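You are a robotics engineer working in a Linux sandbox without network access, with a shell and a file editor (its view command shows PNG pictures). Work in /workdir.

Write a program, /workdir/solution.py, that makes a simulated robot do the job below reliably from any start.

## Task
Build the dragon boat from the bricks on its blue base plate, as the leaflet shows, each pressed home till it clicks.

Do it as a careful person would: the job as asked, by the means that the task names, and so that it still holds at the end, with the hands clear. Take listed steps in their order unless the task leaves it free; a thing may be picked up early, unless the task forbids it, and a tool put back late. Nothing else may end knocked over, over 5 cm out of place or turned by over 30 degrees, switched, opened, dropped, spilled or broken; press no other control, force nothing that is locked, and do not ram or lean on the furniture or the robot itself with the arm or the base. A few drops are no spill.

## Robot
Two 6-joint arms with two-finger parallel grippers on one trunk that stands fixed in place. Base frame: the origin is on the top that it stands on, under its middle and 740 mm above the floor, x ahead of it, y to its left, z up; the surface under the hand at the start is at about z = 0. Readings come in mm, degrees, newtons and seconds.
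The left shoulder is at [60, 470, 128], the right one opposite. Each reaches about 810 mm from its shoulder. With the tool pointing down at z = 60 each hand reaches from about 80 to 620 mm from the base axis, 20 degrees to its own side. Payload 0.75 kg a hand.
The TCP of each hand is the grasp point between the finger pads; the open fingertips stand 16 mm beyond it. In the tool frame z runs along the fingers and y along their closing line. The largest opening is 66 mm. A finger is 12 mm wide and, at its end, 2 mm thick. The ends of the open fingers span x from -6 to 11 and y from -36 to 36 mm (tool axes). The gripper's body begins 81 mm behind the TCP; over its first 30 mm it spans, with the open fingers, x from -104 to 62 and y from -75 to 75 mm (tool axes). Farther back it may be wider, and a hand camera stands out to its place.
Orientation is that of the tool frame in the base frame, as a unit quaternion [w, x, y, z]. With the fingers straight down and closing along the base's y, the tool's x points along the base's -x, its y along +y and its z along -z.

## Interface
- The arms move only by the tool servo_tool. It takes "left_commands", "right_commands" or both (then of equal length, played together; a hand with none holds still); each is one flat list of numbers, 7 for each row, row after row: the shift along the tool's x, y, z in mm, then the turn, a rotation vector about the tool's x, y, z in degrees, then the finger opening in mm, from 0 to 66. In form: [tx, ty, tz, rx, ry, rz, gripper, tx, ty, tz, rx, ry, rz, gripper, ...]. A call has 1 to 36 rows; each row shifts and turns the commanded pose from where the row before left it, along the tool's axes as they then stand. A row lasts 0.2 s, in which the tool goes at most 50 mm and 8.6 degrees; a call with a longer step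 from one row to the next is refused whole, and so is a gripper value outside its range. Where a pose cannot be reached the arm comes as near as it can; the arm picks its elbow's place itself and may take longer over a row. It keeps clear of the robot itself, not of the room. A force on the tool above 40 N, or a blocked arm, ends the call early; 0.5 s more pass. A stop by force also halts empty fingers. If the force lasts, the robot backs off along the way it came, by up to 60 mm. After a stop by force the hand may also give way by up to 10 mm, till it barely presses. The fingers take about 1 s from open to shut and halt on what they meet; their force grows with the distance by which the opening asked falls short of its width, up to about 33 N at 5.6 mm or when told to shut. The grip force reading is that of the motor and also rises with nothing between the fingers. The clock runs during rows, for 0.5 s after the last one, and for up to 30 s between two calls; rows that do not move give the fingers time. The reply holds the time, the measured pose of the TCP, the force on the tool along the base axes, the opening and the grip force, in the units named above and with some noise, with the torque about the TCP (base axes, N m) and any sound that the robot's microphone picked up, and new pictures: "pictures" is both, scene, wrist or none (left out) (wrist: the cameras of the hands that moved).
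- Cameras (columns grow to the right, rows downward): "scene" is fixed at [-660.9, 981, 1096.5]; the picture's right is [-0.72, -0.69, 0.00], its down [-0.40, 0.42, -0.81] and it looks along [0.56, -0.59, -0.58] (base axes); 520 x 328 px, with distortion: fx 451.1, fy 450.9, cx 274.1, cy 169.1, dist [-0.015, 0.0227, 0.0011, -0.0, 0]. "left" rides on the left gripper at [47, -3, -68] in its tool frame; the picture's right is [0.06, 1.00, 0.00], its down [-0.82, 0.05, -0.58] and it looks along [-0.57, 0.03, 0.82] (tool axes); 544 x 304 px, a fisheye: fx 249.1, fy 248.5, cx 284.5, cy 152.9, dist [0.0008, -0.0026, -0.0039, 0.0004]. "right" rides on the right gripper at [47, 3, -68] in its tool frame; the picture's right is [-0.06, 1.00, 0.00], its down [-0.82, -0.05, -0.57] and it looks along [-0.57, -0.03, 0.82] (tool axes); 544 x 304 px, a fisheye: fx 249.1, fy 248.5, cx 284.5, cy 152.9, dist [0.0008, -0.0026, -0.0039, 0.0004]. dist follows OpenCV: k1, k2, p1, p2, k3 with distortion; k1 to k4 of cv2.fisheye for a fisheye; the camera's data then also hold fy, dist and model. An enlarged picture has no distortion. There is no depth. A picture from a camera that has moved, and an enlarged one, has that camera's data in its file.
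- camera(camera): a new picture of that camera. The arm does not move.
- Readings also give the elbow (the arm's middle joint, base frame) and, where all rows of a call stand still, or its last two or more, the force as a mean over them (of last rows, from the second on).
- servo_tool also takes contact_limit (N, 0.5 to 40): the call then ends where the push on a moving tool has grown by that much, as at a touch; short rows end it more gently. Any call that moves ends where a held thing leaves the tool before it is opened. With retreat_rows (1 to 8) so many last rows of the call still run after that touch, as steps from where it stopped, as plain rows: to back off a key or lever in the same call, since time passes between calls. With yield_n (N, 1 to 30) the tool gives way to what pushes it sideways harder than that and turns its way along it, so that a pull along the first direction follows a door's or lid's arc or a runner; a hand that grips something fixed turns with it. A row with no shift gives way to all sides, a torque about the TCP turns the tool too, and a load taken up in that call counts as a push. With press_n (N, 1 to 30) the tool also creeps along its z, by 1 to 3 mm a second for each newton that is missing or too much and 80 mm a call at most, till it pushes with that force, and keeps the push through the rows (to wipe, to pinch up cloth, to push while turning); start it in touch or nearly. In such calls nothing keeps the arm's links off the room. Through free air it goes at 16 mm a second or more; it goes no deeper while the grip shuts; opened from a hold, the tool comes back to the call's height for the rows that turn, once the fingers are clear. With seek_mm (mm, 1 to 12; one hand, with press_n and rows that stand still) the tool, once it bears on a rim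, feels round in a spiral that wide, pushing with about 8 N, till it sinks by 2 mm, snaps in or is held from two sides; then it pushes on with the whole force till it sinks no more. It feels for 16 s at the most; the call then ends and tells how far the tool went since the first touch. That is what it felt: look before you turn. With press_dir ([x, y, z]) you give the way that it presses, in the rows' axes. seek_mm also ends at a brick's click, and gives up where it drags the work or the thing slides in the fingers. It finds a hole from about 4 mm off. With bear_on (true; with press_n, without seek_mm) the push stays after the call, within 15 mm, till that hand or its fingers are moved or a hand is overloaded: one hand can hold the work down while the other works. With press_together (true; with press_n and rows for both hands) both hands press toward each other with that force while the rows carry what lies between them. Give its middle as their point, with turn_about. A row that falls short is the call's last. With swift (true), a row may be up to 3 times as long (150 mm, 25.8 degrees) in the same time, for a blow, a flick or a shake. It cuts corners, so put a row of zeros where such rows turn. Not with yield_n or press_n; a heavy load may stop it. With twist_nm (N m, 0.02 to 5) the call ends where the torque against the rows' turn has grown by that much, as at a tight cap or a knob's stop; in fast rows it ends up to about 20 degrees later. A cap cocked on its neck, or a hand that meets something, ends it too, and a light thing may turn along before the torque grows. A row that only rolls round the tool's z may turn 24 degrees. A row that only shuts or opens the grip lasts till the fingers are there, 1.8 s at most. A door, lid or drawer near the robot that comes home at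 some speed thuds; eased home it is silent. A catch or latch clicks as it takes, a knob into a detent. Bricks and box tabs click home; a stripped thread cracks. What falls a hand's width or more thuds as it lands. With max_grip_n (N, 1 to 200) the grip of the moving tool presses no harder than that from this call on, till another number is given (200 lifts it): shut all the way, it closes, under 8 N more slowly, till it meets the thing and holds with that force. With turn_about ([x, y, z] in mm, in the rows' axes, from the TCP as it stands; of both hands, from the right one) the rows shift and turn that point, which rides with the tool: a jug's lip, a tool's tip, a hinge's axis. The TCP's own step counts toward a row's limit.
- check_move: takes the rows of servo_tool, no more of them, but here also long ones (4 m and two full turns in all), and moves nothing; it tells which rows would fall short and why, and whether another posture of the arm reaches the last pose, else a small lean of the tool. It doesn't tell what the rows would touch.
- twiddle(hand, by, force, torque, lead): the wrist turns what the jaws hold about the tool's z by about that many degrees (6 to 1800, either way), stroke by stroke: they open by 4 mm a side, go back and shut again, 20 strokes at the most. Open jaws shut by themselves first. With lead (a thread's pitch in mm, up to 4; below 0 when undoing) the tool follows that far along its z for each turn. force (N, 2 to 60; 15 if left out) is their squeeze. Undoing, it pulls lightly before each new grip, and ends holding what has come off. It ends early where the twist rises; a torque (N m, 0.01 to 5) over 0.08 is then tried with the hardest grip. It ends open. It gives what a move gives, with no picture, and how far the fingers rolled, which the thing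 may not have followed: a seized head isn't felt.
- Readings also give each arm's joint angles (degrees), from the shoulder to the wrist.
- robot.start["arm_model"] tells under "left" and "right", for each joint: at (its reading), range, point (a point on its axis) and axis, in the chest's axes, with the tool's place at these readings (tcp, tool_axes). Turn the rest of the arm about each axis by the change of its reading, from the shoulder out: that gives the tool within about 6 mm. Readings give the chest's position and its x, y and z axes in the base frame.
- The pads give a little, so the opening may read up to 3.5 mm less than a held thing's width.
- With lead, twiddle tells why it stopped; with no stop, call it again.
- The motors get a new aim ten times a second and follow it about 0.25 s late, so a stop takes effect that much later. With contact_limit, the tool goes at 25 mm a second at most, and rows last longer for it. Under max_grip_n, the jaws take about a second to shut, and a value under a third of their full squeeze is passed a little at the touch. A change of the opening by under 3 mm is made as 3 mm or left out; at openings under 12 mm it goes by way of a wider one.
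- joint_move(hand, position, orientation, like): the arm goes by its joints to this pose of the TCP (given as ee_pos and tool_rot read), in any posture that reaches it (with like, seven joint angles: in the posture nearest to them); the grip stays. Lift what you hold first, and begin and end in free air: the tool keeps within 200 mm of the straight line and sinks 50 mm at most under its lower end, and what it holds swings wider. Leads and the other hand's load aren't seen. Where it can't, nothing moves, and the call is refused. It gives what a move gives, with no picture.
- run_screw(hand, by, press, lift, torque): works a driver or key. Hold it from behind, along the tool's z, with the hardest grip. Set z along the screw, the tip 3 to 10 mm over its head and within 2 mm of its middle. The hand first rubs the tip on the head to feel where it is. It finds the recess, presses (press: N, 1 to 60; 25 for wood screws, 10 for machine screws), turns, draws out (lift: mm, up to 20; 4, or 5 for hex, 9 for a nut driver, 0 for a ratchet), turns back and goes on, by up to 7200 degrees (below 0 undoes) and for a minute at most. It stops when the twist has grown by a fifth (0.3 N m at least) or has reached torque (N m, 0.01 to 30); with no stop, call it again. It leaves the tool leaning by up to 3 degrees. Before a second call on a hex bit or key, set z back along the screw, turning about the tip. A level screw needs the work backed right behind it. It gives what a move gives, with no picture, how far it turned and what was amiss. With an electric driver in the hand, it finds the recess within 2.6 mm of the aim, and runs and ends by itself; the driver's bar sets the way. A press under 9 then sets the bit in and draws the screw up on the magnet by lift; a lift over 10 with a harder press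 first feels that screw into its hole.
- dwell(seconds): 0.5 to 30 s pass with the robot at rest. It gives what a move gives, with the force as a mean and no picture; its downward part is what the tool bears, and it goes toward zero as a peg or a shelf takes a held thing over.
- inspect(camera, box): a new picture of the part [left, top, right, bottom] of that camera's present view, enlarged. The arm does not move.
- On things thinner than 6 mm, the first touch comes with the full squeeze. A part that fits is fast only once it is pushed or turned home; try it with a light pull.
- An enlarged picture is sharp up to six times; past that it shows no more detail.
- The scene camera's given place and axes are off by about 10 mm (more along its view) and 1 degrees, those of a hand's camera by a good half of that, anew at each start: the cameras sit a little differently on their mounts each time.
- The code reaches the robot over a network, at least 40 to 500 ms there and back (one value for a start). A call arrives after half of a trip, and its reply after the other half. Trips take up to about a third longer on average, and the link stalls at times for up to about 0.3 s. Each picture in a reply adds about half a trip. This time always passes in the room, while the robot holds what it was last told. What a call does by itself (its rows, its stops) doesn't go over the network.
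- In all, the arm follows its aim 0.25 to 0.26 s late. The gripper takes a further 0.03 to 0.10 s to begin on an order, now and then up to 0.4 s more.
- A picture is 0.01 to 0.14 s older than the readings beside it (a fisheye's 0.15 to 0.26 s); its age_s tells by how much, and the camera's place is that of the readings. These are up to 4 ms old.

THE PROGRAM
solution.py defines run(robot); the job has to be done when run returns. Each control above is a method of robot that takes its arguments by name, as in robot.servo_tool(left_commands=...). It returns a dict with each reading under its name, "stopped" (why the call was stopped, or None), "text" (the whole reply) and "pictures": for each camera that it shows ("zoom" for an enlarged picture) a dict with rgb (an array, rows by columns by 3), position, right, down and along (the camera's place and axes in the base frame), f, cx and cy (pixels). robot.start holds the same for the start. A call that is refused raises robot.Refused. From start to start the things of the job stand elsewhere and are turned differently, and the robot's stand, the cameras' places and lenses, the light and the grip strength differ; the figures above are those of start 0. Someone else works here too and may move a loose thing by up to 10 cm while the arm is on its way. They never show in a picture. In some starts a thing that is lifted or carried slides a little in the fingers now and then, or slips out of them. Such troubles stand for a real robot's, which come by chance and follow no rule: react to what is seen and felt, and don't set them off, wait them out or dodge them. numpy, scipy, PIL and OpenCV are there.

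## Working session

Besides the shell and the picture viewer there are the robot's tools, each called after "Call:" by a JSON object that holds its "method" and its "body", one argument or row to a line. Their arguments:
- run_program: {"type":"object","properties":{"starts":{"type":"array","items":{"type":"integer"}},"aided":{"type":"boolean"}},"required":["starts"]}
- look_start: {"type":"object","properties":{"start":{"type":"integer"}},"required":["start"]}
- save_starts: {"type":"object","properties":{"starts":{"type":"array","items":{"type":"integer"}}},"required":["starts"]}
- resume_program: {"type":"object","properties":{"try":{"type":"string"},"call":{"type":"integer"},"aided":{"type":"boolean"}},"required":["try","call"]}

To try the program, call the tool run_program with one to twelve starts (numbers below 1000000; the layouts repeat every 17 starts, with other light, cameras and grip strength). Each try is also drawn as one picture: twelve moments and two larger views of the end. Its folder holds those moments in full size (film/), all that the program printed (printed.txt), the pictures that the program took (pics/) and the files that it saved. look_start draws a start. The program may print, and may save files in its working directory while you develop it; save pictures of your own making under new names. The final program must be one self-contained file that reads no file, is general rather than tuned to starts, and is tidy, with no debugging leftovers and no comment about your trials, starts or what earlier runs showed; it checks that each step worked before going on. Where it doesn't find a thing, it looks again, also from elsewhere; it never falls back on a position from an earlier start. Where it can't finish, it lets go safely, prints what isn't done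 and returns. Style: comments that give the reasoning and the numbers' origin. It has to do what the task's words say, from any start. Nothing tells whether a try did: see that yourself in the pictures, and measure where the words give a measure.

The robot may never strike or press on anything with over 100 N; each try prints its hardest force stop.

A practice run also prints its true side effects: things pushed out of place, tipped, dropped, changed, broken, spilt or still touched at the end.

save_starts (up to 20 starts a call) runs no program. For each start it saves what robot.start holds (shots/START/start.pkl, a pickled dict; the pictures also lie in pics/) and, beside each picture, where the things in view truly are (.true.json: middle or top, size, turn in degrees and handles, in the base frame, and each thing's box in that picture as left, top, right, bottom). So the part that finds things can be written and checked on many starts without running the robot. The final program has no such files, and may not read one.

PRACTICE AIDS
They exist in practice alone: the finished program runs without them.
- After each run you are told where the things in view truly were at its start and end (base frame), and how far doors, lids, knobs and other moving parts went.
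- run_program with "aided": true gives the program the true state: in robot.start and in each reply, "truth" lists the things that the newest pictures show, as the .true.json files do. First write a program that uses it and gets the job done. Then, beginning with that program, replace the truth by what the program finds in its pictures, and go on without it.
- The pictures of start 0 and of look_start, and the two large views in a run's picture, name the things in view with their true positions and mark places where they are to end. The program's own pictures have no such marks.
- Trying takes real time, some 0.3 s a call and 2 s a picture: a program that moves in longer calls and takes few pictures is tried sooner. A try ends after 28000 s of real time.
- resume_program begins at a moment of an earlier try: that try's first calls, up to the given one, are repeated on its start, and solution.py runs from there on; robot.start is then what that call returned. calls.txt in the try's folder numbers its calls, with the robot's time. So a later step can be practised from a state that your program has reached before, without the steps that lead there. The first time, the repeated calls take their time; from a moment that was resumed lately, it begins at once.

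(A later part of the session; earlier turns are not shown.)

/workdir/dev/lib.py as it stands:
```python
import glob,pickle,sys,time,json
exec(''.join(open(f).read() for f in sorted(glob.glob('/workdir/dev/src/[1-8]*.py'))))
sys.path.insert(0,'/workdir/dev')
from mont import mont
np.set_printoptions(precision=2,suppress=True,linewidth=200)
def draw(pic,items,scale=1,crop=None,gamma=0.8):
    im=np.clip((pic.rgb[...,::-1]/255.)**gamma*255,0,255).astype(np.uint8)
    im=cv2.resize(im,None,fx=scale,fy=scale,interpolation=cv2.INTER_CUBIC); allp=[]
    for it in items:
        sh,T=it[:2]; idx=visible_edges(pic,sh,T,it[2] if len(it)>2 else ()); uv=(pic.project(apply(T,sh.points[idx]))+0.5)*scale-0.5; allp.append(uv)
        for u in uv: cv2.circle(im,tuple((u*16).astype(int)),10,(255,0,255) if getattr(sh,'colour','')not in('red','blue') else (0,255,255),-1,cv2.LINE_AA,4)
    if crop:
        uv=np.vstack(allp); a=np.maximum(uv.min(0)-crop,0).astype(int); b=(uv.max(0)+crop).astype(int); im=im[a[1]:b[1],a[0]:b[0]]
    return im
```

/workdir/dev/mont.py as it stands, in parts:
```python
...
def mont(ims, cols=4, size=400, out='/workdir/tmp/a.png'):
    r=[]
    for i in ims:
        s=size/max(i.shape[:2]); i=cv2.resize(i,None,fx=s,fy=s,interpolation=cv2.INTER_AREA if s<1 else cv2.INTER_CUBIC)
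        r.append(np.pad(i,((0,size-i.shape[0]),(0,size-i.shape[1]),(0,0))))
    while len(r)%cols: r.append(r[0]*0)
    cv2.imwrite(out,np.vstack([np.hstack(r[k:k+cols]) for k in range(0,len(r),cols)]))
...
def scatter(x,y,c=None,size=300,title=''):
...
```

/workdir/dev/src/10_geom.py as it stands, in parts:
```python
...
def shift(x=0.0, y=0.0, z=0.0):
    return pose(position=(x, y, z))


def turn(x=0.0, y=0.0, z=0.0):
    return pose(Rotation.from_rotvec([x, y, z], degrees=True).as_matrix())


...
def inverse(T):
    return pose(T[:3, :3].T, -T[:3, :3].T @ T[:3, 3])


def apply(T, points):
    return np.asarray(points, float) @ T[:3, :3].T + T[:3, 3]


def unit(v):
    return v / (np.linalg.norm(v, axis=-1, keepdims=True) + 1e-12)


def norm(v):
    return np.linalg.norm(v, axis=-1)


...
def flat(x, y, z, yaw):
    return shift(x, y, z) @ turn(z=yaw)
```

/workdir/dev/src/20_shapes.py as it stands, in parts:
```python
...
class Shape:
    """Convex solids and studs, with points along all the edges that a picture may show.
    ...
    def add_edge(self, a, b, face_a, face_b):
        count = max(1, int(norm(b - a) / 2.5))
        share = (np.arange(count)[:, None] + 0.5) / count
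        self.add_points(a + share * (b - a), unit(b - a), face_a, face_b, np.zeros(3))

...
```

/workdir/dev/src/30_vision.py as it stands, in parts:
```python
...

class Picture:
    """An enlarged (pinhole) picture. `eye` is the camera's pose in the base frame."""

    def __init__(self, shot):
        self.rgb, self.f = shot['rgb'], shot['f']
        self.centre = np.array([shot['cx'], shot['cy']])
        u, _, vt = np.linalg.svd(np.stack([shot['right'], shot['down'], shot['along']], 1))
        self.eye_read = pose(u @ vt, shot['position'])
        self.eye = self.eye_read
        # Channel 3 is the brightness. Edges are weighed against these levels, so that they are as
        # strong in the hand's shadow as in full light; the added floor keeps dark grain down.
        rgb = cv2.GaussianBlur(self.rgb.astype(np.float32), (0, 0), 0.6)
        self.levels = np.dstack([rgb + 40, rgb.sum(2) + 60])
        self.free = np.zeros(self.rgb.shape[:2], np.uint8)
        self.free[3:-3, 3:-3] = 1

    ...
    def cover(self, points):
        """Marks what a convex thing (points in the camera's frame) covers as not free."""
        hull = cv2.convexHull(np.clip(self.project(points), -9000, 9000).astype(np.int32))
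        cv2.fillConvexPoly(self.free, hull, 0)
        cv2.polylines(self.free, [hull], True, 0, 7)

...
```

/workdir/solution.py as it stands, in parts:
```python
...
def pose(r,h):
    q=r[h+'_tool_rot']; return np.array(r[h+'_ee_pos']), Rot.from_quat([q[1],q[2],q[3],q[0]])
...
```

```bash
cd /workdir; cat > dev/src/40_arm.py <<'E'


# ---------------------------------------------------------------- the arms
# Link lengths are those of robot.start['arm_model']. The joints are, from the shoulder out:
# azimuth, shoulder, elbow, forearm roll, wrist pitch and tool roll.
UPPER_ARM, FOREARM, HAND = np.array([60.0, 0, 300]), 300.0, 199.6
DOWN = turn(y=180)      # fingers down, closing along y; the camera then looks toward +x
TIP = np.array([3.5, 0, 16])    # middle of the fingertips in the tool frame
# Friction lets a joint rest this far to either side of its aim; refined while working.
SLACK = np.array([0.3, 0.65, 0.55, 0.5, 0.25, 0.45])
# Parts of the camera's view to enlarge: far and wide, and close with the fingertips.
WIDE, CLOSE = [145, 0, 425, 10], [165, 0, 405, 190]


def finger_corners(opening, side, back):
    """Corners of a finger's cross-section `back` mm behind its tip, from its outline in pictures."""
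    return np.array([[x, side * (opening / 2 + y), TIP[2] - back]
                     for x in (8.1 + 0.25 * back, -1.2 - 0.345 * back)
                     for y in (0.095 * back, 3.0 + 0.32 * back)])


def finger_outline(opening):
    """The edges that outline the two fingers as their own camera sees them."""
    shape, camera_side = Shape(), np.array([1.0, 0, -1])
    for side in (1, -1):
        tip, root = finger_corners(opening, side, 0), finger_corners(opening, side, 40)
        for a, b in ((tip[1], root[1]), (tip[2], root[2]), (tip[0], tip[2])) + ((tip[0], tip[2]),) * 3:
            shape.add_edge(a, b, unit(camera_side), -unit(camera_side))
    return shape


class Arm:
    """One arm with its gripper and camera. All poses are true ones: the readings corrected
    by `offsets` (errors of the joints' zeros), with the camera at `mount` in the tool frame."""

    def __init__(self, robot, side):
        self.robot, self.side, self.sign = robot, side, 1 if side == 'left' else -1
        self.shoulder = np.array([60.0, 470.0 * self.sign, 128.0])
        self.offsets, self.slack, self.way = np.zeros(6), SLACK.copy(), np.zeros(6)
        self.note(robot.start)
        self.aim, self.grip = self.joints.copy(), 66.0
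        self.given_mount = inverse(self.forward(self.joints)) @ camera_pose(robot.start['pictures'][side])
        self.mount = self.given_mount

    def forward(self, joints):
        upper = turn(z=joints[0]) @ turn(y=joints[1])
        return (shift(*self.shoulder) @ upper @ shift(*UPPER_ARM) @ turn(y=joints[2]) @ shift(z=FOREARM)
                @ turn(z=joints[3]) @ turn(y=joints[4]) @ turn(z=joints[5]) @ shift(z=HAND))

    def backward(self, T):
        """Joint angles for a pose, elbow up; the arm is straight where that is out of reach."""
        wrist = T[:3, 3] - HAND * T[:3, 2] - self.shoulder
        far, upper, crook = norm(wrist), norm(UPPER_ARM), np.arctan2(UPPER_ARM[0], UPPER_ARM[2])
        rise = np.arccos(np.clip((upper ** 2 + far ** 2 - FOREARM ** 2) / (2 * upper * far), -1, 1))
        bend = np.arccos(np.clip((far ** 2 - upper ** 2 - FOREARM ** 2) / (2 * upper * FOREARM), -1, 1))
        arm = np.degrees([np.arctan2(wrist[1], wrist[0]), np.arctan2(norm(wrist[:2]), wrist[2]) - rise - crook,
                          bend + crook])
        M = inverse(turn(z=arm[0]) @ turn(y=arm[1] + arm[2])) @ T
        return np.r_[arm, np.degrees([np.arctan2(M[1, 2], M[0, 2]), np.arccos(M[2, 2]),
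                                      np.arctan2(M[2, 1], -M[2, 0])])]

    def reaches(self, T):
        """Whether the pose keeps some degrees clear of a straight elbow and of the joints' ends."""
        joints = self.backward(T) - self.offsets
        return bool(np.all((joints > [-170, -98, 22, -100, 12, -165]) & (joints < [170, 67, 160, 100, 122, 165])))

    @property
    def tool(self):
        return self.forward(self.joints + self.offsets)

    def note(self, reply):
        w, x, y, z = reply[self.side + '_tool_rot']
        self.joints = self.backward(pose(Rotation.from_quat([x, y, z, w]).as_matrix(), reply[self.side + '_ee_pos']))
        self.opening, self.reply = reply[self.side + '_gripper_width'], reply

    def send(self, aims, **options):
        """Plays the joint aims, one a row. Returns False if the call was cut short."""
        for first in range(0, len(aims), 36):
            rows, before = [], self.forward(self.aim)
            for self.aim in aims[first:first + 36]:
                after = self.forward(self.aim)
                rows += [*six(inverse(before) @ after), self.grip]
                before = after
            self.note(self.robot.servo_tool(**{self.side + '_commands': [float(v) for v in rows]}, **options))
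            if self.reply['stopped']:
                self.aim, self.way = self.joints.copy(), np.zeros(6)
                return False
        return True

    def line(self, goal, speed):
        """Joint readings along the straight way to the goal, eased in and out; speed in mm/s."""
        start = self.tool
        change = self.backward(goal) - self.backward(start)
        spin = change[0] - change[5]    # the way round that keeps the tool roll within its range
        tilt = six(turn(z=-spin) @ pose(goal[:3, :3] @ start[:3, :3].T))[3:]
        way = goal[:3, 3] - start[:3, 3]
        count = int(1.3 * max(norm(way) / (0.2 * speed), (abs(spin) + norm(tilt)) / 6.5)) + 1
        even = np.arange(1, count + 1) / count
        shares = even - 0.3 * np.sin(2 * np.pi * even) / (2 * np.pi)
        return np.array([self.backward(shift(*start[:3, 3] + s * way) @ turn(z=s * spin) @ turn(*s * tilt)
                                       @ pose(start[:3, :3])) for s in shares]) - self.offsets

    def follow(self, path, least=0.02, **options):
        """Leads each joint along the path by its slack, then eases its aim back so that it stays put."""
        before, way, aims = self.joints, np.zeros(6), []
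        moves = np.abs(path - before).max(0) > least
        for joints, last in zip(path, [before, *path]):
            way = np.where(moves & (np.abs(joints - last) > 0.003), np.sign(joints - last), way)
            aims.append(np.where(moves, joints, before) + way * self.slack)
        rest = np.where(moves, path[-1], before)
        if not self.send(aims + [aims[-1]] * 5 + [rest], **options):
            return False
        # What a joint misses after a short move back shows how far its slack was misjudged;
        # one that has not moved at all is pulled a little harder next time.
        short = way * (rest - self.joints)
        stuck = way * (self.joints - before) < np.minimum(0.03, np.abs(rest - before) / 3)
        turned = (way * self.way < 0) & (np.abs(rest - before) < 2)
        self.slack = np.clip(self.slack + np.where(turned, 0.35 * short, 0), SLACK / 3, SLACK * 2)
        self.aim = np.where(moves, self.joints - way * 0.06 * stuck, rest)
        self.way = np.where(moves, way, self.way)
        return True

    def move(self, goal, speed=150, within=None, **options):
        """Goes straight to the pose; with `within` (mm) it goes on correcting until it is that near."""
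        if not self.follow(self.line(goal, speed), **options):
            return False
        for _ in range(8 if within else 0):
            miss = six(inverse(self.tool) @ goal)
            # A degree counts as a millimetre: it moves the end of a long brick nearly that much.
            if norm(miss * [1, 1, 0.6, 1, 1, 1]) < within:
                break
            if not self.follow(self.line(goal, speed), **options):
                return False
        return True

    def set_grip(self, opening, **options):
        self.grip = opening
        return self.send([self.aim] * 5, **options)

    def look(self, box):
        picture = Picture(self.robot.inspect(camera=self.side, box=box)['pictures']['zoom'])
        self.joints = picture.joints = self.backward(picture.eye @ inverse(self.given_mount))
        picture.eye = self.tool @ self.mount
        for side in (1, -1):
            corners = np.vstack([finger_corners(self.opening, side, back) for back in (0, 60)])
            picture.cover(apply(inverse(self.mount), corners))
        return picture
E
python - <<'E'
import re
p='/workdir/dev/src/30_vision.py'; s=open(p).read()
s=s.replace('''class Picture:
''','''def camera_pose(shot):
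    u, _, vt = np.linalg.svd(np.stack([shot['right'], shot['down'], shot['along']], 1))
    return pose(u @ vt, shot['position'])


class Picture:
''').replace('''        u, _, vt = np.linalg.svd(np.stack([shot['right'], shot['down'], shot['along']], 1))
        self.eye_read = pose(u @ vt, shot['position'])
        self.eye = self.eye_read
''','''        self.eye = camera_pose(shot)
''')
open(p,'w').write(s)
E
cat > dev/mk.sh <<'E'
#!/bin/bash
# mk.sh [experiment.py]: builds solution.py from the sources (+ debugging + experiment)
cd /workdir
if [ "$1" = final ]; then cat dev/src/*.py > solution.py; else cat dev/src/*.py dev/debug.py $1 > solution.py; fi
python -c "import ast;ast.parse(open('solution.py').read())"
E
chmod +x dev/mk.sh
cat > dev/debug.py <<'E'


# ---- development only
import pickle, time
np.set_printoptions(precision=2, suppress=True, linewidth=220)
E
mkdir -p dev/exp; cat > dev/exp/settle.py <<'E'
def run(robot):
    rng=np.random.default_rng(0)
    a=Arm(robot,'left'); b=Arm(robot,'right')
    b.move(flat(280,-330,220,0)@DOWN)
    for x,y,z,yaw in [(220,60,120,-90),(400,200,100,0),(220,-40,100,90),(250,330,100,30)]:
        G=flat(x,y,z,yaw)@DOWN
        for k in range(4):
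            if k: G=shift(*rng.normal(size=3)*[2,2,2]/k**2)@G@turn(*rng.normal(size=3)/k**2)
            for i in range(4):
                q0=a.joints.copy(); a.follow(a.line(G,150))
                print(k,i,'miss',six(inverse(a.tool)@G),'want',a.backward(G)-q0,'got',a.joints-q0)
                if norm(six(inverse(a.tool)@G))<0.3: break
        print('slack',a.slack, a.reply['clock'])
E
dev/mk.sh dev/exp/settle.py
```

```text
(no output)
```

Call:
{"method": "run_program", "body": {
  "starts": [0]
}}

```text
start 0: the program ran to its end; ended at 159 s after 65 calls; force stops 0; side effects: none; picture: runs/009_start0/film.png
truly, at the start (base frame, mm): blue base plate middle [221.0, -2.0, 14.0], turned 90.0 degrees; red two-by-four brick middle [314.0, 196.0, 21.0], turned 88.0 degrees; red two-by-two brick middle [409.0, -178.0, 21.0], turned 28.0 degrees; red two-by-four brick middle [229.0, 164.0, 21.0], turned 67.0 degrees; yellow two-by-four brick middle [315.0, -221.0, 21.0], turned 87.0 degrees; yellow two-by-four brick middle [379.0, 150.0, 21.0], turned -154.0 degrees; yellow two-by-four brick middle [398.0, -239.0, 21.0], turned 162.0 degrees; brown two-by-six building plate middle [298.0, -334.0, 14.0], turned 147.0 degrees; brown two-by-six building plate middle [374.0, -89.0, 14.0], turned 90.0 degrees; white two-by-two brick middle [270.0, 267.0, 21.0], turned -86.0 degrees; white two-by-two brick middle [403.0, 212.0, 21.0], turned 68.0 degrees; green two-by-two brick middle [354.0, 48.0, 21.0], turned 168.0 degrees; green two-by-two brick middle [427.0, 264.0, 21.0], turned 2.0 degrees; beige round brick middle [425.0, -13.0, 21.0], turned -70.0 degrees; beige round brick middle [449.0, -91.0, 21.0], turned 129.0 degrees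; green two-by-two sloped brick middle [297.0, 360.0, 21.0], turned 138.0 degrees
truly, at the end (base frame, mm): blue base plate middle [221.0, -2.0, 14.0], turned 90.0 degrees; red two-by-four brick middle [314.0, 196.0, 21.0], turned 88.0 degrees; red two-by-two brick middle [409.0, -178.0, 21.0], turned 28.0 degrees; red two-by-four brick middle [229.0, 164.0, 21.0], turned 67.0 degrees; yellow two-by-four brick middle [315.0, -221.0, 21.0], turned 87.0 degrees; yellow two-by-four brick middle [379.0, 150.0, 21.0], turned -154.0 degrees; yellow two-by-four brick middle [398.0, -239.0, 21.0], turned 162.0 degrees; brown two-by-six building plate middle [298.0, -334.0, 14.0], turned 147.0 degrees; brown two-by-six building plate middle [374.0, -89.0, 14.0], turned 90.0 degrees; white two-by-two brick middle [270.0, 267.0, 21.0], turned -86.0 degrees; white two-by-two brick middle [403.0, 212.0, 21.0], turned 68.0 degrees; green two-by-two brick middle [354.0, 48.0, 21.0], turned 168.0 degrees; green two-by-two brick middle [427.0, 264.0, 21.0], turned 2.0 degrees; beige round brick middle [425.0, -13.0, 21.0], turned -70.0 degrees; beige round brick middle [449.0, -91.0, 21.0], turned 129.0 degrees; green two-by-two sloped brick middle [297.0, 360.0, 21.0], turned 138.0 degrees
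0.94 -0.36  0.01 -0.21]
3 2 miss [-0.48  0.36 -3.58 -0.19  0.23 -0.19] want [ 0.01  0.27  0.12  0.31 -0.13  0.12] got [-0.06  0.64  0.15  0.56 -0.38  0.22]
3 3 miss [-1.35 -1.16  3.05  0.21 -0.5  -0.02] want [ 0.06 -0.36 -0.04 -0.25  0.24 -0.1 ] got [ 0.03 -0.56 -0.27 -0.61  0.26 -0.08]
slack [0.3  0.72 0.18 0.17 0.17 0.17] 120.2
0 0 miss [-1.18  2.32  3.93 -1.61 -0.19  0.13] want [ 36.8  -56.61  79.26  -1.13 -22.71  94.76] got [ 37.02 -57.65  79.33  -2.05 -23.13  95.26]
0 1 miss [ 0.44 -1.89 -3.03  1.03 -0.32 -0.2 ] want [-0.22  1.04 -0.07  0.92  0.42 -0.5 ] got [-0.05  1.76 -0.06  1.07  0.76 -0.18]
0 2 miss [-0.84  0.7   2.49 -0.86  0.12  0.16] want [-0.18 -0.72 -0.01 -0.14 -0.34 -0.32] got [-0.23 -1.5   0.14 -0.4  -0.56 -0.42]
0 3 miss [ 1.73 -1.19 -1.81  0.36 -0.02 -0.09] want [ 0.06  0.77 -0.15  0.26  0.22  0.1 ] got [ 0.45  1.11 -0.06  0.4   0.13  0.53]
1 0 miss [-0.29 -0.18 -1.15  0.18 -0.14 -0.17] want [-1.32 -1.69  0.91  0.79 -0.65 -2.43] got [-1.32 -1.48  0.97  0.72 -0.71 -2.22]
1 1 miss [ 0.17 -0.49  0.44 -0.05  0.28  0.44] want [-0.01 -0.21 -0.06  0.07  0.06 -0.2 ] got [-0.13 -0.44  0.04  0.34  0.04 -0.89]
1 2 miss [-1.24  0.07 -0.64  0.1  -0.28 -0.28] want [ 0.13  0.23 -0.1  -0.27  0.02  0.69] got [ 0.03  0.35 -0.07 -0.52  0.06  0.98]
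1 3 miss [ 0.32  0.18 -0.27  0.12  0.09  0.08] want [ 0.1  -0.12 -0.03  0.25 -0.04 -0.29] got [ 0.05  0.02 -0.1   0.39 -0.04 -0.48]
2 0 miss [-0.94 -0.78 -0.   -0.09  0.03 -0.24] want [-0.07 -0.09 -0.17 -0.17  0.32  0.02] got [-0.21 -0.36  0.07 -0.18  0.27  0.13]
2 1 miss [-0.11 -0.64 -1.02  0.06 -0.05  0.01] want [ 0.14  0.28 -0.24  0.01  0.05 -0.1 ] got [ 0.2   0.3  -0.05 -0.02 -0.1  -0.04]
2 2 miss [ 0.22  0.25  0.86  0.06 -0.05  0.01] want [-0.06 -0.02 -0.2   0.03  0.15 -0.06] got [-0.01  0.   -0.4  -0.    0.4  -0.01]
2 3 miss [-0.12  1.45  1.46 -0.18  0.36  0.12] want [-0.05 -0.03  0.21  0.03 -0.25 -0.05] got [-0.45 -0.12 -0.02  0.34 -0.22 -0.71]
3 0 miss [-0.96 -0.46 -0.46  0.26 -0.4   0.2 ] want [ 0.44  0.26  0.05 -0.22  0.21  0.73] got [ 0.49  0.42  0.01 -0.52  0.48  0.72]
3 1 miss [-0.03 -0.25 -0.07 -0.22  0.06 -0.16] want [-0.06 -0.16  0.04  0.3  -0.27  0.01] got [-0.02 -0.36  0.23  0.28 -0.49  0.22]
3 2 miss [ 0.   -0.12  0.03 -0.22  0.06 -0.27] want [-0.04  0.2  -0.19  0.03  0.22 -0.21] got [-0.    0.02 -0.04 -0.    0.02  0.11]
3 3 miss [ 0.34 -0.71 -1.18  0.5   0.02 -0.03] want [-0.03  0.18 -0.15  0.03  0.2  -0.32] got [-0.07  0.51 -0.19  0.26  0.37 -0.43]
slack [0.2  0.28 0.35 0.18 0.15 0.28] 158.6
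```

```bash
cd /workdir; cat > dev/exp/stairs.py <<'E'
def run(robot):
    a=Arm(robot,'left'); b=Arm(robot,'right')
    b.move(flat(280,-330,220,0)@DOWN)
    a.move(flat(220,20,120,-90)@DOWN)
    log=[]
    for j in range(6):
        base=a.aim.copy()
        for d in list(np.arange(0,1.3,.2))+list(np.arange(1.0,-1.3,-.2))+list(np.arange(-1.0,0.1,.2)):
            aim=base.copy(); aim[j]+=d
            a.send([aim]*3); log.append((j,aim.copy(),a.joints.copy(),a.reply['clock']))
    # step responses
    base=a.aim.copy()
    for d in (2,0,-2,0,1,0):
        aim=base+d
        aim[2]=base[2]-d
        for k in range(5):
            a.send([(a.aim+aim)/2,aim] if k==0 else [aim]); log.append((6,aim.copy(),a.joints.copy(),a.reply['clock']))
    pickle.dump(log,open('log.pkl','wb'))
E
dev/mk.sh dev/exp/stairs.py
```

```text
(no output)
```

Call:
{"method": "run_program", "body": {
  "starts": [0,7]
}}

```text
start 0: the program ran to its end; ended at 249 s after 182 calls; force stops 0; side effects: none; picture: runs/010_start0/film.png
truly, at the start (base frame, mm): blue base plate middle [221.0, -2.0, 14.0], turned 90.0 degrees; red two-by-four brick middle [314.0, 196.0, 21.0], turned 88.0 degrees; red two-by-two brick middle [409.0, -178.0, 21.0], turned 28.0 degrees; red two-by-four brick middle [229.0, 164.0, 21.0], turned 67.0 degrees; yellow two-by-four brick middle [315.0, -221.0, 21.0], turned 87.0 degrees; yellow two-by-four brick middle [379.0, 150.0, 21.0], turned -154.0 degrees; yellow two-by-four brick middle [398.0, -239.0, 21.0], turned 162.0 degrees; brown two-by-six building plate middle [298.0, -334.0, 14.0], turned 147.0 degrees; brown two-by-six building plate middle [374.0, -89.0, 14.0], turned 90.0 degrees; white two-by-two brick middle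 [270.0, 267.0, 21.0], turned -86.0 degrees; white two-by-two brick middle [403.0, 212.0, 21.0], turned 68.0 degrees; green two-by-two brick middle [354.0, 48.0, 21.0], turned 168.0 degrees; green two-by-two brick middle [427.0, 264.0, 21.0], turned 2.0 degrees; beige round brick middle [425.0, -13.0, 21.0], turned -70.0 degrees; beige round brick middle [449.0, -91.0, 21.0], turned 129.0 degrees; green two-by-two sloped brick middle [297.0, 360.0, 21.0], turned 138.0 degrees
truly, at the end (base frame, mm): blue base plate middle [221.0, -2.0, 14.0], turned 90.0 degrees; red two-by-four brick middle [314.0, 196.0, 21.0], turned 88.0 degrees; red two-by-two brick middle [409.0, -178.0, 21.0], turned 28.0 degrees; red two-by-four brick middle [229.0, 164.0, 21.0], turned 67.0 degrees; yellow two-by-four brick middle [315.0, -221.0, 21.0], turned 87.0 degrees; yellow two-by-four brick middle [379.0, 150.0, 21.0], turned -154.0 degrees; yellow two-by-four brick middle [398.0, -239.0, 21.0], turned 162.0 degrees; brown two-by-six building plate middle [298.0, -334.0, 14.0], turned 147.0 degrees; brown two-by-six building plate middle [374.0, -89.0, 14.0], turned 90.0 degrees; white two-by-two brick middle [270.0, 267.0, 21.0], turned -86.0 degrees; white two-by-two brick middle [403.0, 212.0, 21.0], turned 68.0 degrees; green two-by-two brick middle [354.0, 48.0, 21.0], turned 168.0 degrees; green two-by-two brick middle [427.0, 264.0, 21.0], turned 2.0 degrees; beige round brick middle [425.0, -13.0, 21.0], turned -70.0 degrees; beige round brick middle [449.0, -91.0, 21.0], turned 129.0 degrees; green two-by-two sloped brick middle [297.0, 360.0, 21.0], turned 138.0 degrees

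start 7: the program ran to its end; ended at 216 s after 182 calls; force stops 0; side effects: none; picture: runs/010_start7/film.png
truly, at the start (base frame, mm): blue base plate middle [221.0, -2.0, 14.0], turned 90.0 degrees; red two-by-four brick middle [314.0, 196.0, 21.0], turned 88.0 degrees; red two-by-two brick middle [310.0, -222.0, 21.0], turned 41.0 degrees; red two-by-four brick middle [157.0, 183.0, 20.0], turned 174.0 degrees; yellow two-by-four brick middle [386.0, -182.0, 21.0], turned 35.0 degrees; yellow two-by-four brick middle [347.0, 47.0, 21.0], turned -13.0 degrees; yellow two-by-four brick middle [317.0, -303.0, 21.0], turned 129.0 degrees; brown two-by-six building plate middle [179.0, -205.0, 14.0], turned 126.0 degrees; brown two-by-six building plate middle [374.0, -89.0, 14.0], turned 90.0 degrees; white two-by-two brick middle [248.0, 206.0, 21.0], turned 30.0 degrees; white two-by-two brick middle [441.0, 185.0, 21.0], turned 72.0 degrees; green two-by-two brick middle [459.0, 132.0, 21.0], turned 78.0 degrees; green two-by-two brick middle [197.0, 240.0, 21.0], turned 2.0 degrees; beige round brick middle [371.0, 151.0, 21.0], turned 91.0 degrees; beige round brick middle [442.0, -9.0, 21.0], turned 92.0 degrees; green two-by-two sloped brick middle [374.0, 347.0, 21.0], turned -138.0 degrees
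truly, at the end (base frame, mm): blue base plate middle [221.0, -2.0, 14.0], turned 90.0 degrees; red two-by-four brick middle [314.0, 196.0, 21.0], turned 88.0 degrees; red two-by-two brick middle [310.0, -222.0, 21.0], turned 41.0 degrees; red two-by-four brick middle [157.0, 183.0, 20.0], turned 174.0 degrees; yellow two-by-four brick middle [386.0, -182.0, 21.0], turned 35.0 degrees; yellow two-by-four brick middle [347.0, 47.0, 21.0], turned -13.0 degrees; yellow two-by-four brick middle [317.0, -303.0, 21.0], turned 129.0 degrees; brown two-by-six building plate middle [179.0, -205.0, 14.0], turned 126.0 degrees; brown two-by-six building plate middle [374.0, -89.0, 14.0], turned 90.0 degrees; white two-by-two brick middle [248.0, 206.0, 21.0], turned 30.0 degrees; white two-by-two brick middle [441.0, 185.0, 21.0], turned 72.0 degrees; green two-by-two brick middle [459.0, 132.0, 21.0], turned 78.0 degrees; green two-by-two brick middle [197.0, 240.0, 21.0], turned 2.0 degrees; beige round brick middle [371.0, 151.0, 21.0], turned 91.0 degrees; beige round brick middle [442.0, -9.0, 21.0], turned 92.0 degrees; green two-by-two sloped brick middle [374.0, 347.0, 21.0], turned -138.0 degrees
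```

```bash
cd /workdir; python - <<'E'
exec(open('dev/lib.py').read())
from mont import scatter
ims=[]
for f in sorted(glob.glob('runs/010*/log.pkl')):
    log=pickle.load(open(f,'rb'))
    for j in range(6):
        L=[e for e in log if e[0]==j]; x=np.array([e[1][j] for e in L]); y=np.array([e[2][j] for e in L])
        ims.append(scatter(x-x[0],y-x[0],np.r_[0,np.diff(x)]<0,title='J%d'%(j+1)))
    for e in log:
        if e[0]==6 and f.endswith('start0/log.pkl'): print(e[3],e[2]-e[1])
mont(ims,6,280)
E
```

```text
218.6 [ 0.04 -0.74  0.63  0.01 -0.45 -0.14]
219.7 [ 0.03 -0.6   0.39  0.07 -0.2  -0.07]
220.7 [ 0.06 -0.68  0.5   0.01 -0.38 -0.03]
221.6 [ 0.01 -0.7   0.53  0.16 -0.45 -0.12]
222.7 [ 0.02 -0.7   0.51  0.16 -0.43 -0.1 ]
223.8 [ 0.27  0.84 -0.55  0.41 -0.14  0.35]
224.8 [ 0.25  0.82 -0.54  0.41 -0.13  0.32]
225.8 [ 0.24  0.8  -0.5   0.41 -0.15  0.32]
226.8 [ 0.24  0.77 -0.47  0.41 -0.15  0.31]
227.8 [ 0.24  0.76 -0.48  0.41 -0.13  0.31]
229.1 [ 0.15  1.08 -0.77  0.69  0.1  -0.  ]
230.1 [ 0.19  0.99 -0.65  0.59  0.01  0.14]
231.1 [ 0.19  0.96 -0.62  0.59  0.01  0.13]
232.1 [ 0.19  0.96 -0.62  0.59  0.01  0.13]
233.1 [ 0.18  0.93 -0.59  0.59  0.01  0.12]
234.3 [-0.1  -0.46  0.27  0.09 -0.32 -0.45]
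235.3 [-0.08 -0.43  0.19  0.09 -0.26 -0.43]
236.2 [-0.03 -0.44  0.19 -0.02 -0.3  -0.36]
237.2 [-0.02 -0.42  0.15 -0.02 -0.29 -0.35]
238.2 [-0.01 -0.4   0.09 -0.02 -0.25 -0.35]
239.4 [-0.24 -0.45  0.27  0.16 -0.34 -0.28]
240.4 [-0.21 -0.44  0.24  0.16 -0.31 -0.26]
241.4 [-0.21 -0.41  0.19  0.16 -0.3  -0.25]
242.4 [-0.2  -0.39  0.14  0.16 -0.26 -0.25]
243.4 [-0.19 -0.37  0.08  0.16 -0.23 -0.24]
244.6 [ 0.27  0.58 -0.39  0.56 -0.34  0.32]
245.8 [ 0.22  0.49 -0.11  0.61 -0.64  0.25]
246.8 [ 0.26  0.49 -0.12  0.46 -0.58 -0.01]
247.8 [ 0.23  0.53 -0.2   0.51 -0.38 -0.04]
248.7 [ 0.22  0.54 -0.25  0.51 -0.34 -0.05]
```

View /workdir/tmp/a.png

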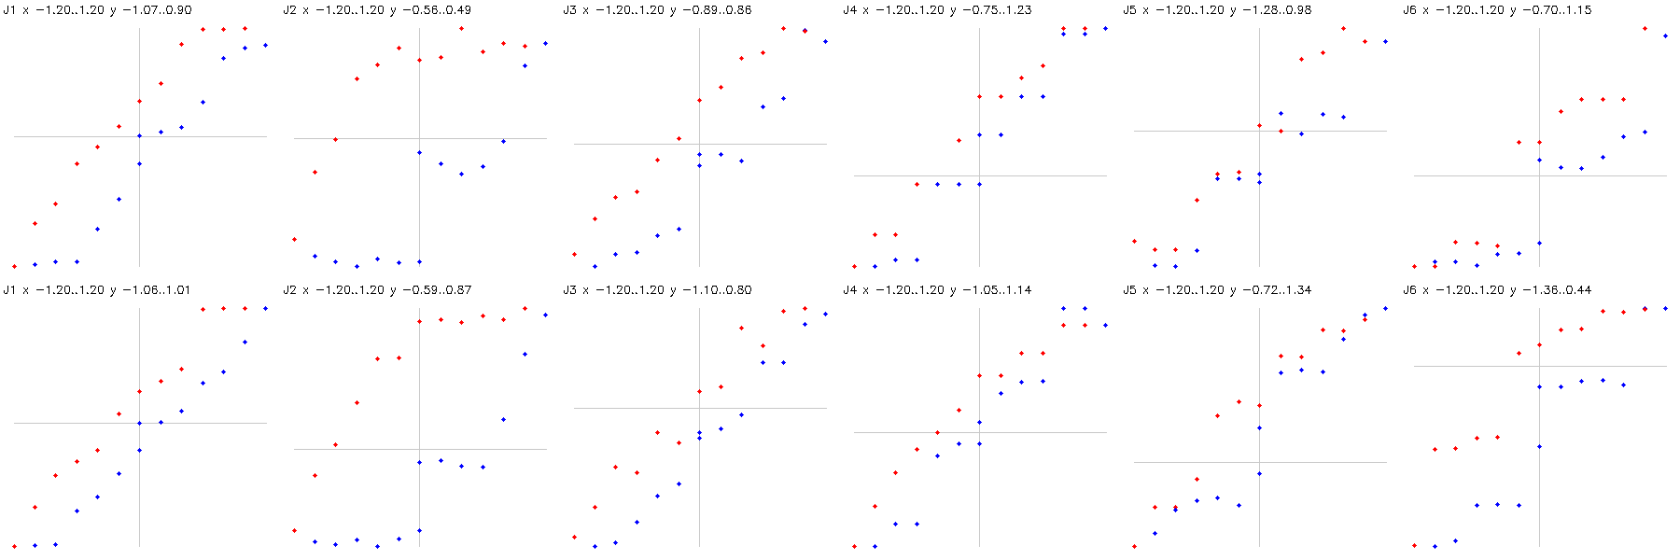

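```bash
cd /workdir; python - <<'E'
exec(open('dev/lib.py').read())
log=pickle.load(open('runs/010_start0/log.pkl','rb'))
class R: start=pickle.load(open('shots/0/start.pkl','rb'))
a=Arm(R,'left')
for j in (0,3,4,5):
    L=[e for e in log if e[0]==j]; b=L[0][1]; q0=L[0][2]
    for e in L[:20]: print(j,'%.1f'%(e[1][j]-b[j]),e[2]-q0,'  miss',six(inverse(a.forward(e[1]))@a.forward(e[2])))
E
```

```text
0 0.0 [0. 0. 0. 0. 0. 0.]   miss [-0.36  0.9   0.5  -0.25 -0.13  0.15]
0 0.2 [ 0.03 -0.04  0.01  0.05  0.18 -0.14]   miss [-0.12 -0.46  0.2  -0.25  0.04  0.19]
0 0.4 [ 0.07 -0.03 -0.05  0.05  0.23 -0.1 ]   miss [-0.67 -1.73 -0.01 -0.25  0.04  0.39]
0 0.6 [ 0.27  0.02 -0.17  0.16  0.35 -0.08]   miss [-0.63 -1.3  -0.21 -0.33  0.12  0.43]
0 0.8 [ 0.64 -0.08 -0.15 -0.05  0.33 -0.16]   miss [-0.4  -0.66 -0.9  -0.17 -0.05  0.14]
0 1.0 [ 0.73 -0.03 -0.23  0.16  0.47 -0.11]   miss [-0.37 -0.92 -1.   -0.34  0.12  0.34]
0 1.2 [ 0.74 -0.01 -0.31  0.16  0.52 -0.09]   miss [-1.03 -2.29 -1.21 -0.34  0.11  0.54]
0 1.0 [ 0.89 -0.04 -0.32  0.16  0.56 -0.11]   miss [ 0.01  0.39 -1.5  -0.34  0.12  0.18]
0 0.8 [ 0.88 -0.   -0.4   0.16  0.6  -0.28]   miss [ 0.37  1.95 -1.6  -0.33  0.12 -0.18]
0 0.6 [ 0.88 -0.01 -0.39  0.05  0.3  -0.18]   miss [-0.17  3.51 -1.6  -0.33 -0.21 -0.3 ]
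0 0.4 [ 0.76 -0.02 -0.37  0.05  0.29 -0.22]   miss [ 0.11  4.07 -1.6  -0.33 -0.21 -0.42]
0 0.2 [ 0.43 -0.12 -0.25  0.1   0.16 -0.23]   miss [-0.11  3.24 -1.8  -0.41 -0.29 -0.3 ]
0 0.0 [ 0.28 -0.08 -0.33  0.1   0.21 -0.22]   miss [-0.14  3.7  -1.9  -0.41 -0.29 -0.34]
0 -0.2 [ 0.08 -0.04 -0.37  0.31  0.3  -0.3 ]   miss [ 0.23  4.27 -1.7  -0.57 -0.12 -0.38]
0 -0.4 [-0.09 -0.03 -0.39  0.2   0.27 -0.13]   miss [-0.01  4.24 -1.8  -0.49 -0.2  -0.25]
0 -0.6 [-0.23 -0.02 -0.37  0.15 -0.17 -0.26]   miss [-1.25  5.03 -1.61 -0.57 -0.61 -0.45]
0 -0.8 [-0.56 -0.07 -0.28  0.25 -0.17 -0.36]   miss [-1.11  4.2  -1.51 -0.65 -0.53 -0.41]
0 -1.0 [-0.72 -0.1  -0.22  0.15  0.02 -0.26]   miss [-0.27  3.87 -1.5  -0.49 -0.36 -0.36]
0 -1.2 [-1.08 -0.01 -0.38  0.41  0.09 -0.34]   miss [-0.84  3.66 -1.61 -0.73 -0.28 -0.24]
0 -1.0 [-1.07 -0.04 -0.33  0.05  0.01 -0.26]   miss [-1.82  0.99 -1.52 -0.41 -0.45 -0.04]
3 0.0 [0. 0. 0. 0. 0. 0.]   miss [-1.93  2.1  -3.12 -0.65 -0.85 -0.01]
3 0.2 [-0.   -0.04  0.09  0.   -0.05 -0.  ]   miss [-1.95  1.37 -3.01 -0.47 -0.92 -0.05]
3 0.4 [ 0.02  0.03 -0.08  0.32  0.46  0.13]   miss [-0.77  1.63 -3.29 -0.45 -0.5   0.07]
3 0.6 [ 0.02  0.05 -0.11  0.32  0.47  0.13]   miss [-1.1   1.   -3.29 -0.26 -0.56  0.04]
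3 0.8 [ 0.04  0.05 -0.13  0.84  0.48  0.06]   miss [-0.71  2.26 -3.36 -0.56 -0.47 -0.  ]
3 1.0 [ 0.03  0.05 -0.11  0.84  0.46  0.05]   miss [-0.94  1.52 -3.25 -0.38 -0.53 -0.04]
3 1.2 [ 0.02 -0.   -0.03  0.89  0.32  0.02]   miss [-1.26  0.99 -3.25 -0.27 -0.68 -0.08]
3 1.0 [ 0.02  0.   -0.02  0.89  0.31  0.02]   miss [-1.04  1.62 -3.15 -0.46 -0.61 -0.04]
3 0.8 [ 0.02  0.03 -0.03  0.89  0.3   0.02]   miss [-0.92  2.26 -3.06 -0.64 -0.55 -0.  ]
3 0.6 [-0.02  0.08 -0.1   0.58  0.42  0.04]   miss [-1.    1.59 -2.98 -0.5  -0.48  0.04]
3 0.4 [ 0.03  0.04 -0.03  0.47  0.34  0.1 ]   miss [-0.78  2.23 -2.89 -0.61 -0.5   0.07]
3 0.2 [-0.01  0.14 -0.16  0.32  0.43  0.02]   miss [-1.05  2.17 -2.8  -0.63 -0.43  0.03]
3 0.0 [-0.01  0.09 -0.07  0.32  0.38  0.01]   miss [-0.63  2.7  -2.71 -0.82 -0.37  0.07]
3 -0.2 [-0.02  0.1  -0.06 -0.05  0.33 -0.01]   miss [-1.01  2.14 -2.62 -0.68 -0.47  0.02]
3 -0.4 [ 0.02  0.04  0.02 -0.41  0.25  0.1 ]   miss [-0.99  1.88 -2.62 -0.54 -0.56  0.06]
3 -0.6 [ 0.01  0.02  0.08 -0.41  0.21  0.09]   miss [-0.66  2.42 -2.52 -0.72 -0.5   0.1 ]
3 -0.8 [ 0.06  0.05  0.   -0.83  0.33  0.05]   miss [-0.74  2.05 -2.72 -0.5  -0.51 -0.03]
3 -1.0 [ 0.06  0.05  0.   -0.83  0.33  0.05]   miss [-0.51  2.69 -2.73 -0.69 -0.45  0.01]
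3 -1.2 [ 0.02  0.07 -0.02 -1.09  0.33  0.14]   miss [-0.79  2.23 -2.62 -0.63 -0.46  0.13]
3 -1.0 [ 0.02  0.07 -0.02 -1.09  0.33  0.14]   miss [-1.01  1.59 -2.61 -0.45 -0.53  0.09]
4 0.0 [0. 0. 0. 0. 0. 0.]   miss [-1.54  0.7  -2.32 -0.17 -0.69 -0.01]
4 0.2 [-0.01 -0.01 -0.11  0.42  0.58 -0.  ]   miss [-0.28  1.73 -3.   -0.48 -0.31  0.07]
4 0.4 [ 0.02 -0.08 -0.01  0.37  0.39  0.11]   miss [-1.12  2.06 -3.01 -0.54 -0.66  0.15]
4 0.6 [-0.01  0.01 -0.13  0.42  0.57 -0.01]   miss [-1.67  2.19 -2.91 -0.61 -0.69  0.07]
4 0.8 [-0.01 -0.01 -0.08  0.42  0.54 -0.  ]   miss [-2.22  2.41 -2.82 -0.68 -0.88  0.07]
4 1.0 [-0.01  0.01 -0.1   0.33  1.27 -0.06]   miss [-0.67  1.54 -2.77 -0.42 -0.42 -0.01]
4 1.2 [-0.01  0.01 -0.1   0.33  1.27 -0.06]   miss [-1.32  1.77 -2.77 -0.48 -0.61 -0.01]
4 1.0 [-0.01  0.01 -0.1   0.33  1.27 -0.06]   miss [-0.67  1.54 -2.77 -0.42 -0.42 -0.01]
4 0.8 [ 0.01  0.01 -0.13  0.28  1.39 -0.03]   miss [ 0.28  1.21 -2.86 -0.27 -0.15 -0.01]
4 0.6 [-0.05  0.09 -0.28  0.43  1.16 -0.12]   miss [-0.47  1.49 -2.99 -0.45 -0.2  -0.01]
4 0.4 [ 0.    0.08 -0.27  0.33  1.1  -0.05]   miss [ 0.08  1.36 -2.99 -0.3  -0.1  -0.01]
4 0.2 [ 0.03 -0.   -0.11  0.37  0.41  0.12]   miss [-0.78  2.03 -2.91 -0.48 -0.48  0.15]
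4 0.0 [-0.02  0.04 -0.15  0.48  0.47  0.06]   miss [-0.13  1.8  -2.8  -0.49 -0.21  0.15]
4 -0.2 [ 0.01  0.08 -0.21  0.31  0.02 -0.04]   miss [-1.28  1.87 -2.71 -0.43 -0.5  -0.01]
4 -0.4 [ 0.01  0.08 -0.19  0.31  0.   -0.04]   miss [-0.64  1.65 -2.61 -0.36 -0.32 -0.01]
4 -0.6 [ 0.03  0.09 -0.16  0.41 -0.24  0.12]   miss [-0.49  2.12 -2.4  -0.45 -0.29  0.15]
4 -0.8 [-0.02  0.1  -0.21  0.4  -0.72  0.07]   miss [-1.74  2.09 -2.59 -0.55 -0.59  0.15]
4 -1.0 [-0.02  0.1  -0.21  0.4  -0.72  0.07]   miss [-1.09  1.86 -2.58 -0.48 -0.4   0.15]
4 -1.2 [ 0.    0.15 -0.29  0.51 -0.64  0.07]   miss [-0.34  2.13 -2.58 -0.5  -0.13  0.15]
4 -1.0 [ 0.05  0.09 -0.15  0.45 -0.87  0.13]   miss [-1.09  2.66 -2.38 -0.56 -0.48  0.15]
5 0.0 [0. 0. 0. 0. 0. 0.]   miss [-1.44  2.1  -1.91 -0.57 -0.61  0.15]
5 0.2 [-0.04  0.02 -0.01  0.11  0.04 -0.06]   miss [-1.33  2.11 -1.81 -0.66 -0.53 -0.05]
5 0.4 [-0.05 -0.    0.04  0.11  0.01 -0.07]   miss [-1.23  2.01 -1.71 -0.66 -0.53 -0.25]
5 0.6 [0.02 0.02 0.01 0.01 0.48 0.02]   miss [ 0.28  1.7  -1.7  -0.41 -0.12 -0.45]
5 0.8 [ 0.01  0.03 -0.03  0.01  0.51  0.18]   miss [ 0.18  1.7  -1.8  -0.41 -0.12 -0.49]
5 1.0 [ 0.04 -0.05  0.1  -0.05  0.31  0.22]   miss [ 0.09  1.8  -1.8  -0.41 -0.28 -0.69]
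5 1.2 [-0.02  0.   -0.02 -0.05  0.12  0.97]   miss [-1.2   1.73 -2.01 -0.5  -0.52 -0.08]
5 1.0 [ 0.02  0.06 -0.18 -0.14  0.68  1.03]   miss [-0.01  1.3  -2.3  -0.25 -0.12  0.12]
5 0.8 [-0.01 -0.   -0.1   0.06  0.5   0.47]   miss [-0.11  1.8  -2.4  -0.5  -0.2  -0.16]
5 0.6 [-0.01  0.02 -0.13  0.06  0.52  0.47]   miss [-0.22  1.8  -2.4  -0.5  -0.2   0.04]
5 0.4 [-0.01  0.02 -0.13  0.06  0.52  0.47]   miss [-0.22  1.8  -2.4  -0.5  -0.2   0.24]
5 0.2 [ 0.03 -0.05  0.03 -0.11 -0.03  0.38]   miss [-1.43  2.01 -2.21 -0.5  -0.69  0.27]
5 0.0 [-0.03 -0.01 -0.09  0.    0.35  0.13]   miss [-0.74  1.6  -2.41 -0.49 -0.37  0.31]
5 -0.2 [-0.03 -0.01 -0.09  0.    0.35  0.13]   miss [-0.74  1.6  -2.41 -0.49 -0.37  0.51]
5 -0.4 [-0.01  0.03 -0.1   0.11  0.13 -0.67]   miss [-1.35  2.39 -2.21 -0.65 -0.53 -0.1 ]
5 -0.6 [ 0.01  0.08 -0.17  0.06  0.24 -0.65]   miss [-1.26  2.29 -2.11 -0.57 -0.45  0.1 ]
5 -0.8 [ 0.01  0.06 -0.12  0.06  0.21 -0.65]   miss [-1.17  2.29 -2.01 -0.57 -0.45  0.3 ]
5 -1.0 [-0.05 -0.04  0.09 -0.15  0.01 -0.83]   miss [-1.36  1.08 -1.81 -0.4  -0.61  0.34]
5 -1.2 [-0.05 -0.04  0.09 -0.15  0.01 -0.83]   miss [-1.36  1.07 -1.81 -0.4  -0.62  0.54]
5 -1.0 [-0.03  0.03 -0.03 -0.2   0.16 -0.8 ]   miss [-1.36  1.08 -1.81 -0.32 -0.53  0.34]
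```

```bash
cd /workdir; cat > dev/exp/rest.py <<'E'
def run(robot):
    a=Arm(robot,'left'); b=Arm(robot,'right')
    b.move(flat(280,-330,220,0)@DOWN)
    a.move(flat(220,20,120,-90)@DOWN)
    log=[]
    def rec(k): log.append((k,a.aim.copy(),a.joints.copy(),a.reply['clock'],np.array(a.reply['left_joint angles']),a.reply['left_wrist_force'],a.reply['left_ft_torque']))
    for i in range(40):
        a.note(robot.dwell(seconds=0.5)); rec(0)
    for i in range(40):
        a.note(robot.servo_tool(left_commands=[0,0,0,0,0,0,66])); rec(1)
    for i in range(40):
        a.note(robot.servo_tool(left_commands=[0,0,0.01*(-1)**i,0,0,0,66])); rec(2)
    for i in range(40):
        a.note(robot.servo_tool(left_commands=[0,0,0,0,0,0,66]*6)); rec(3)
    for i in range(30):
        a.note(robot.servo_tool(left_commands=[0,0,-5,0,0,0,66]*4+[0,0,5,0,0,0,66]*4+[0,0,0,0,0,0,66]*2)); rec(4)
    print(a.reply['text'])
    pickle.dump(log,open('log.pkl','wb'))
E
dev/mk.sh dev/exp/rest.py
```

```text
(no output)
```

Call:
{"method": "run_program", "body": {
  "starts": [0]
}}

```text
start 0: the program ran to its end; ended at 303 s after 192 calls; force stops 0; side effects: none; picture: runs/011_start0/film.png
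truly, at the start (base frame, mm): blue base plate middle [221.0, -2.0, 14.0], turned 90.0 degrees; red two-by-four brick middle [314.0, 196.0, 21.0], turned 88.0 degrees; red two-by-two brick middle [409.0, -178.0, 21.0], turned 28.0 degrees; red two-by-four brick middle [229.0, 164.0, 21.0], turned 67.0 degrees; yellow two-by-four brick middle [315.0, -221.0, 21.0], turned 87.0 degrees; yellow two-by-four brick middle [379.0, 150.0, 21.0], turned -154.0 degrees; yellow two-by-four brick middle [398.0, -239.0, 21.0], turned 162.0 degrees; brown two-by-six building plate middle [298.0, -334.0, 14.0], turned 147.0 degrees; brown two-by-six building plate middle [374.0, -89.0, 14.0], turned 90.0 degrees; white two-by-two brick middle [270.0, 267.0, 21.0], turned -86.0 degrees; white two-by-two brick middle [403.0, 212.0, 21.0], turned 68.0 degrees; green two-by-two brick middle [354.0, 48.0, 21.0], turned 168.0 degrees; green two-by-two brick middle [427.0, 264.0, 21.0], turned 2.0 degrees; beige round brick middle [425.0, -13.0, 21.0], turned -70.0 degrees; beige round brick middle [449.0, -91.0, 21.0], turned 129.0 degrees; green two-by-two sloped brick middle [297.0, 360.0, 21.0], turned 138.0 degrees
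truly, at the end (base frame, mm): blue base plate middle [221.0, -2.0, 14.0], turned 90.0 degrees; red two-by-four brick middle [314.0, 196.0, 21.0], turned 88.0 degrees; red two-by-two brick middle [409.0, -178.0, 21.0], turned 28.0 degrees; red two-by-four brick middle [229.0, 164.0, 21.0], turned 67.0 degrees; yellow two-by-four brick middle [315.0, -221.0, 21.0], turned 87.0 degrees; yellow two-by-four brick middle [379.0, 150.0, 21.0], turned -154.0 degrees; yellow two-by-four brick middle [398.0, -239.0, 21.0], turned 162.0 degrees; brown two-by-six building plate middle [298.0, -334.0, 14.0], turned 147.0 degrees; brown two-by-six building plate middle [374.0, -89.0, 14.0], turned 90.0 degrees; white two-by-two brick middle [270.0, 267.0, 21.0], turned -86.0 degrees; white two-by-two brick middle [403.0, 212.0, 21.0], turned 68.0 degrees; green two-by-two brick middle [354.0, 48.0, 21.0], turned 168.0 degrees; green two-by-two brick middle [427.0, 264.0, 21.0], turned 2.0 degrees; beige round brick middle [425.0, -13.0, 21.0], turned -70.0 degrees; beige round brick middle [449.0, -91.0, 21.0], turned 129.0 degrees; green two-by-two sloped brick middle [297.0, 360.0, 21.0], turned 138.0 degrees
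clock: 302.6
left_ee_pos: [221.2, 18.6, 123.7]
left_tool_rot: [0.006, 0.707, 0.707, 0.002]
left_wrist_force: [0.7, -1.8, 2.4]
left_mean force: [0.72, -2.31, 2.2]
left_ft_torque: [0.09, 0.02, 0.0]
left_gripper_width: 65.9
left_grasp_force: 0.1
left_joint angles: [70.6, 25.2, 0.0, 74.5, -0.5, 79.8, -19.4]
left_elbow: [121.1, 299.0, 374.1]
right_ee_pos: [279.2, -330.5, 221.0]
right_tool_rot: [0.002, -0.001, 1.0, 0.003]
right_wrist_force: [0.4, -0.1, -0.8]
right_mean force: [0.13, -0.3, 0.14]
right_ft_torque: [0.02, -0.02, 0.02]
right_gripper_width: 65.9
right_grasp_force: 0.0
right_joint angles: [32.3, -18.9, 0.0, 110.9, 0.2, 87.8, 32.2]
right_elbow: [25.9, -492.0, 431.1]
left joints allow a turn about the tool's z of: [150.0, -190.0]
chest position: [0.1, 0.1, 127.9]
chest axes: [[1.0, 0.0, 0.0], [0.0, 1.0, 0.0], [0.0, 0.0, 1.0]]
```

```bash
cd /workdir; python - <<'E'
exec(open('dev/lib.py').read())
from mont import scatter
class R: start=pickle.load(open('shots/0/start.pkl','rb'))
a=Arm(R,'left')
ims=[]
log=pickle.load(open(sorted(glob.glob('runs/011*/log.pkl'))[0],'rb'))
k=[e[0] for e in log]; Q=np.array([e[2]-e[1] for e in log]); M=np.array([six(inverse(a.forward(e[1]))@a.forward(e[2])) for e in log])
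for j in range(6): ims.append(scatter(np.arange(len(k)),Q[:,j],k,size=400,title='J%d'%(j+1)))
for j in range(3): ims.append(scatter(np.arange(len(k)),M[:,j],k,size=400,title='xyz'[j]))
for j in range(3): ims.append(scatter(np.arange(len(k)),[e[5][j] for e in log],k,size=400,title='F'+'xyz'[j]))
mont(ims,4,400)
E
```

```text
(no output)
```

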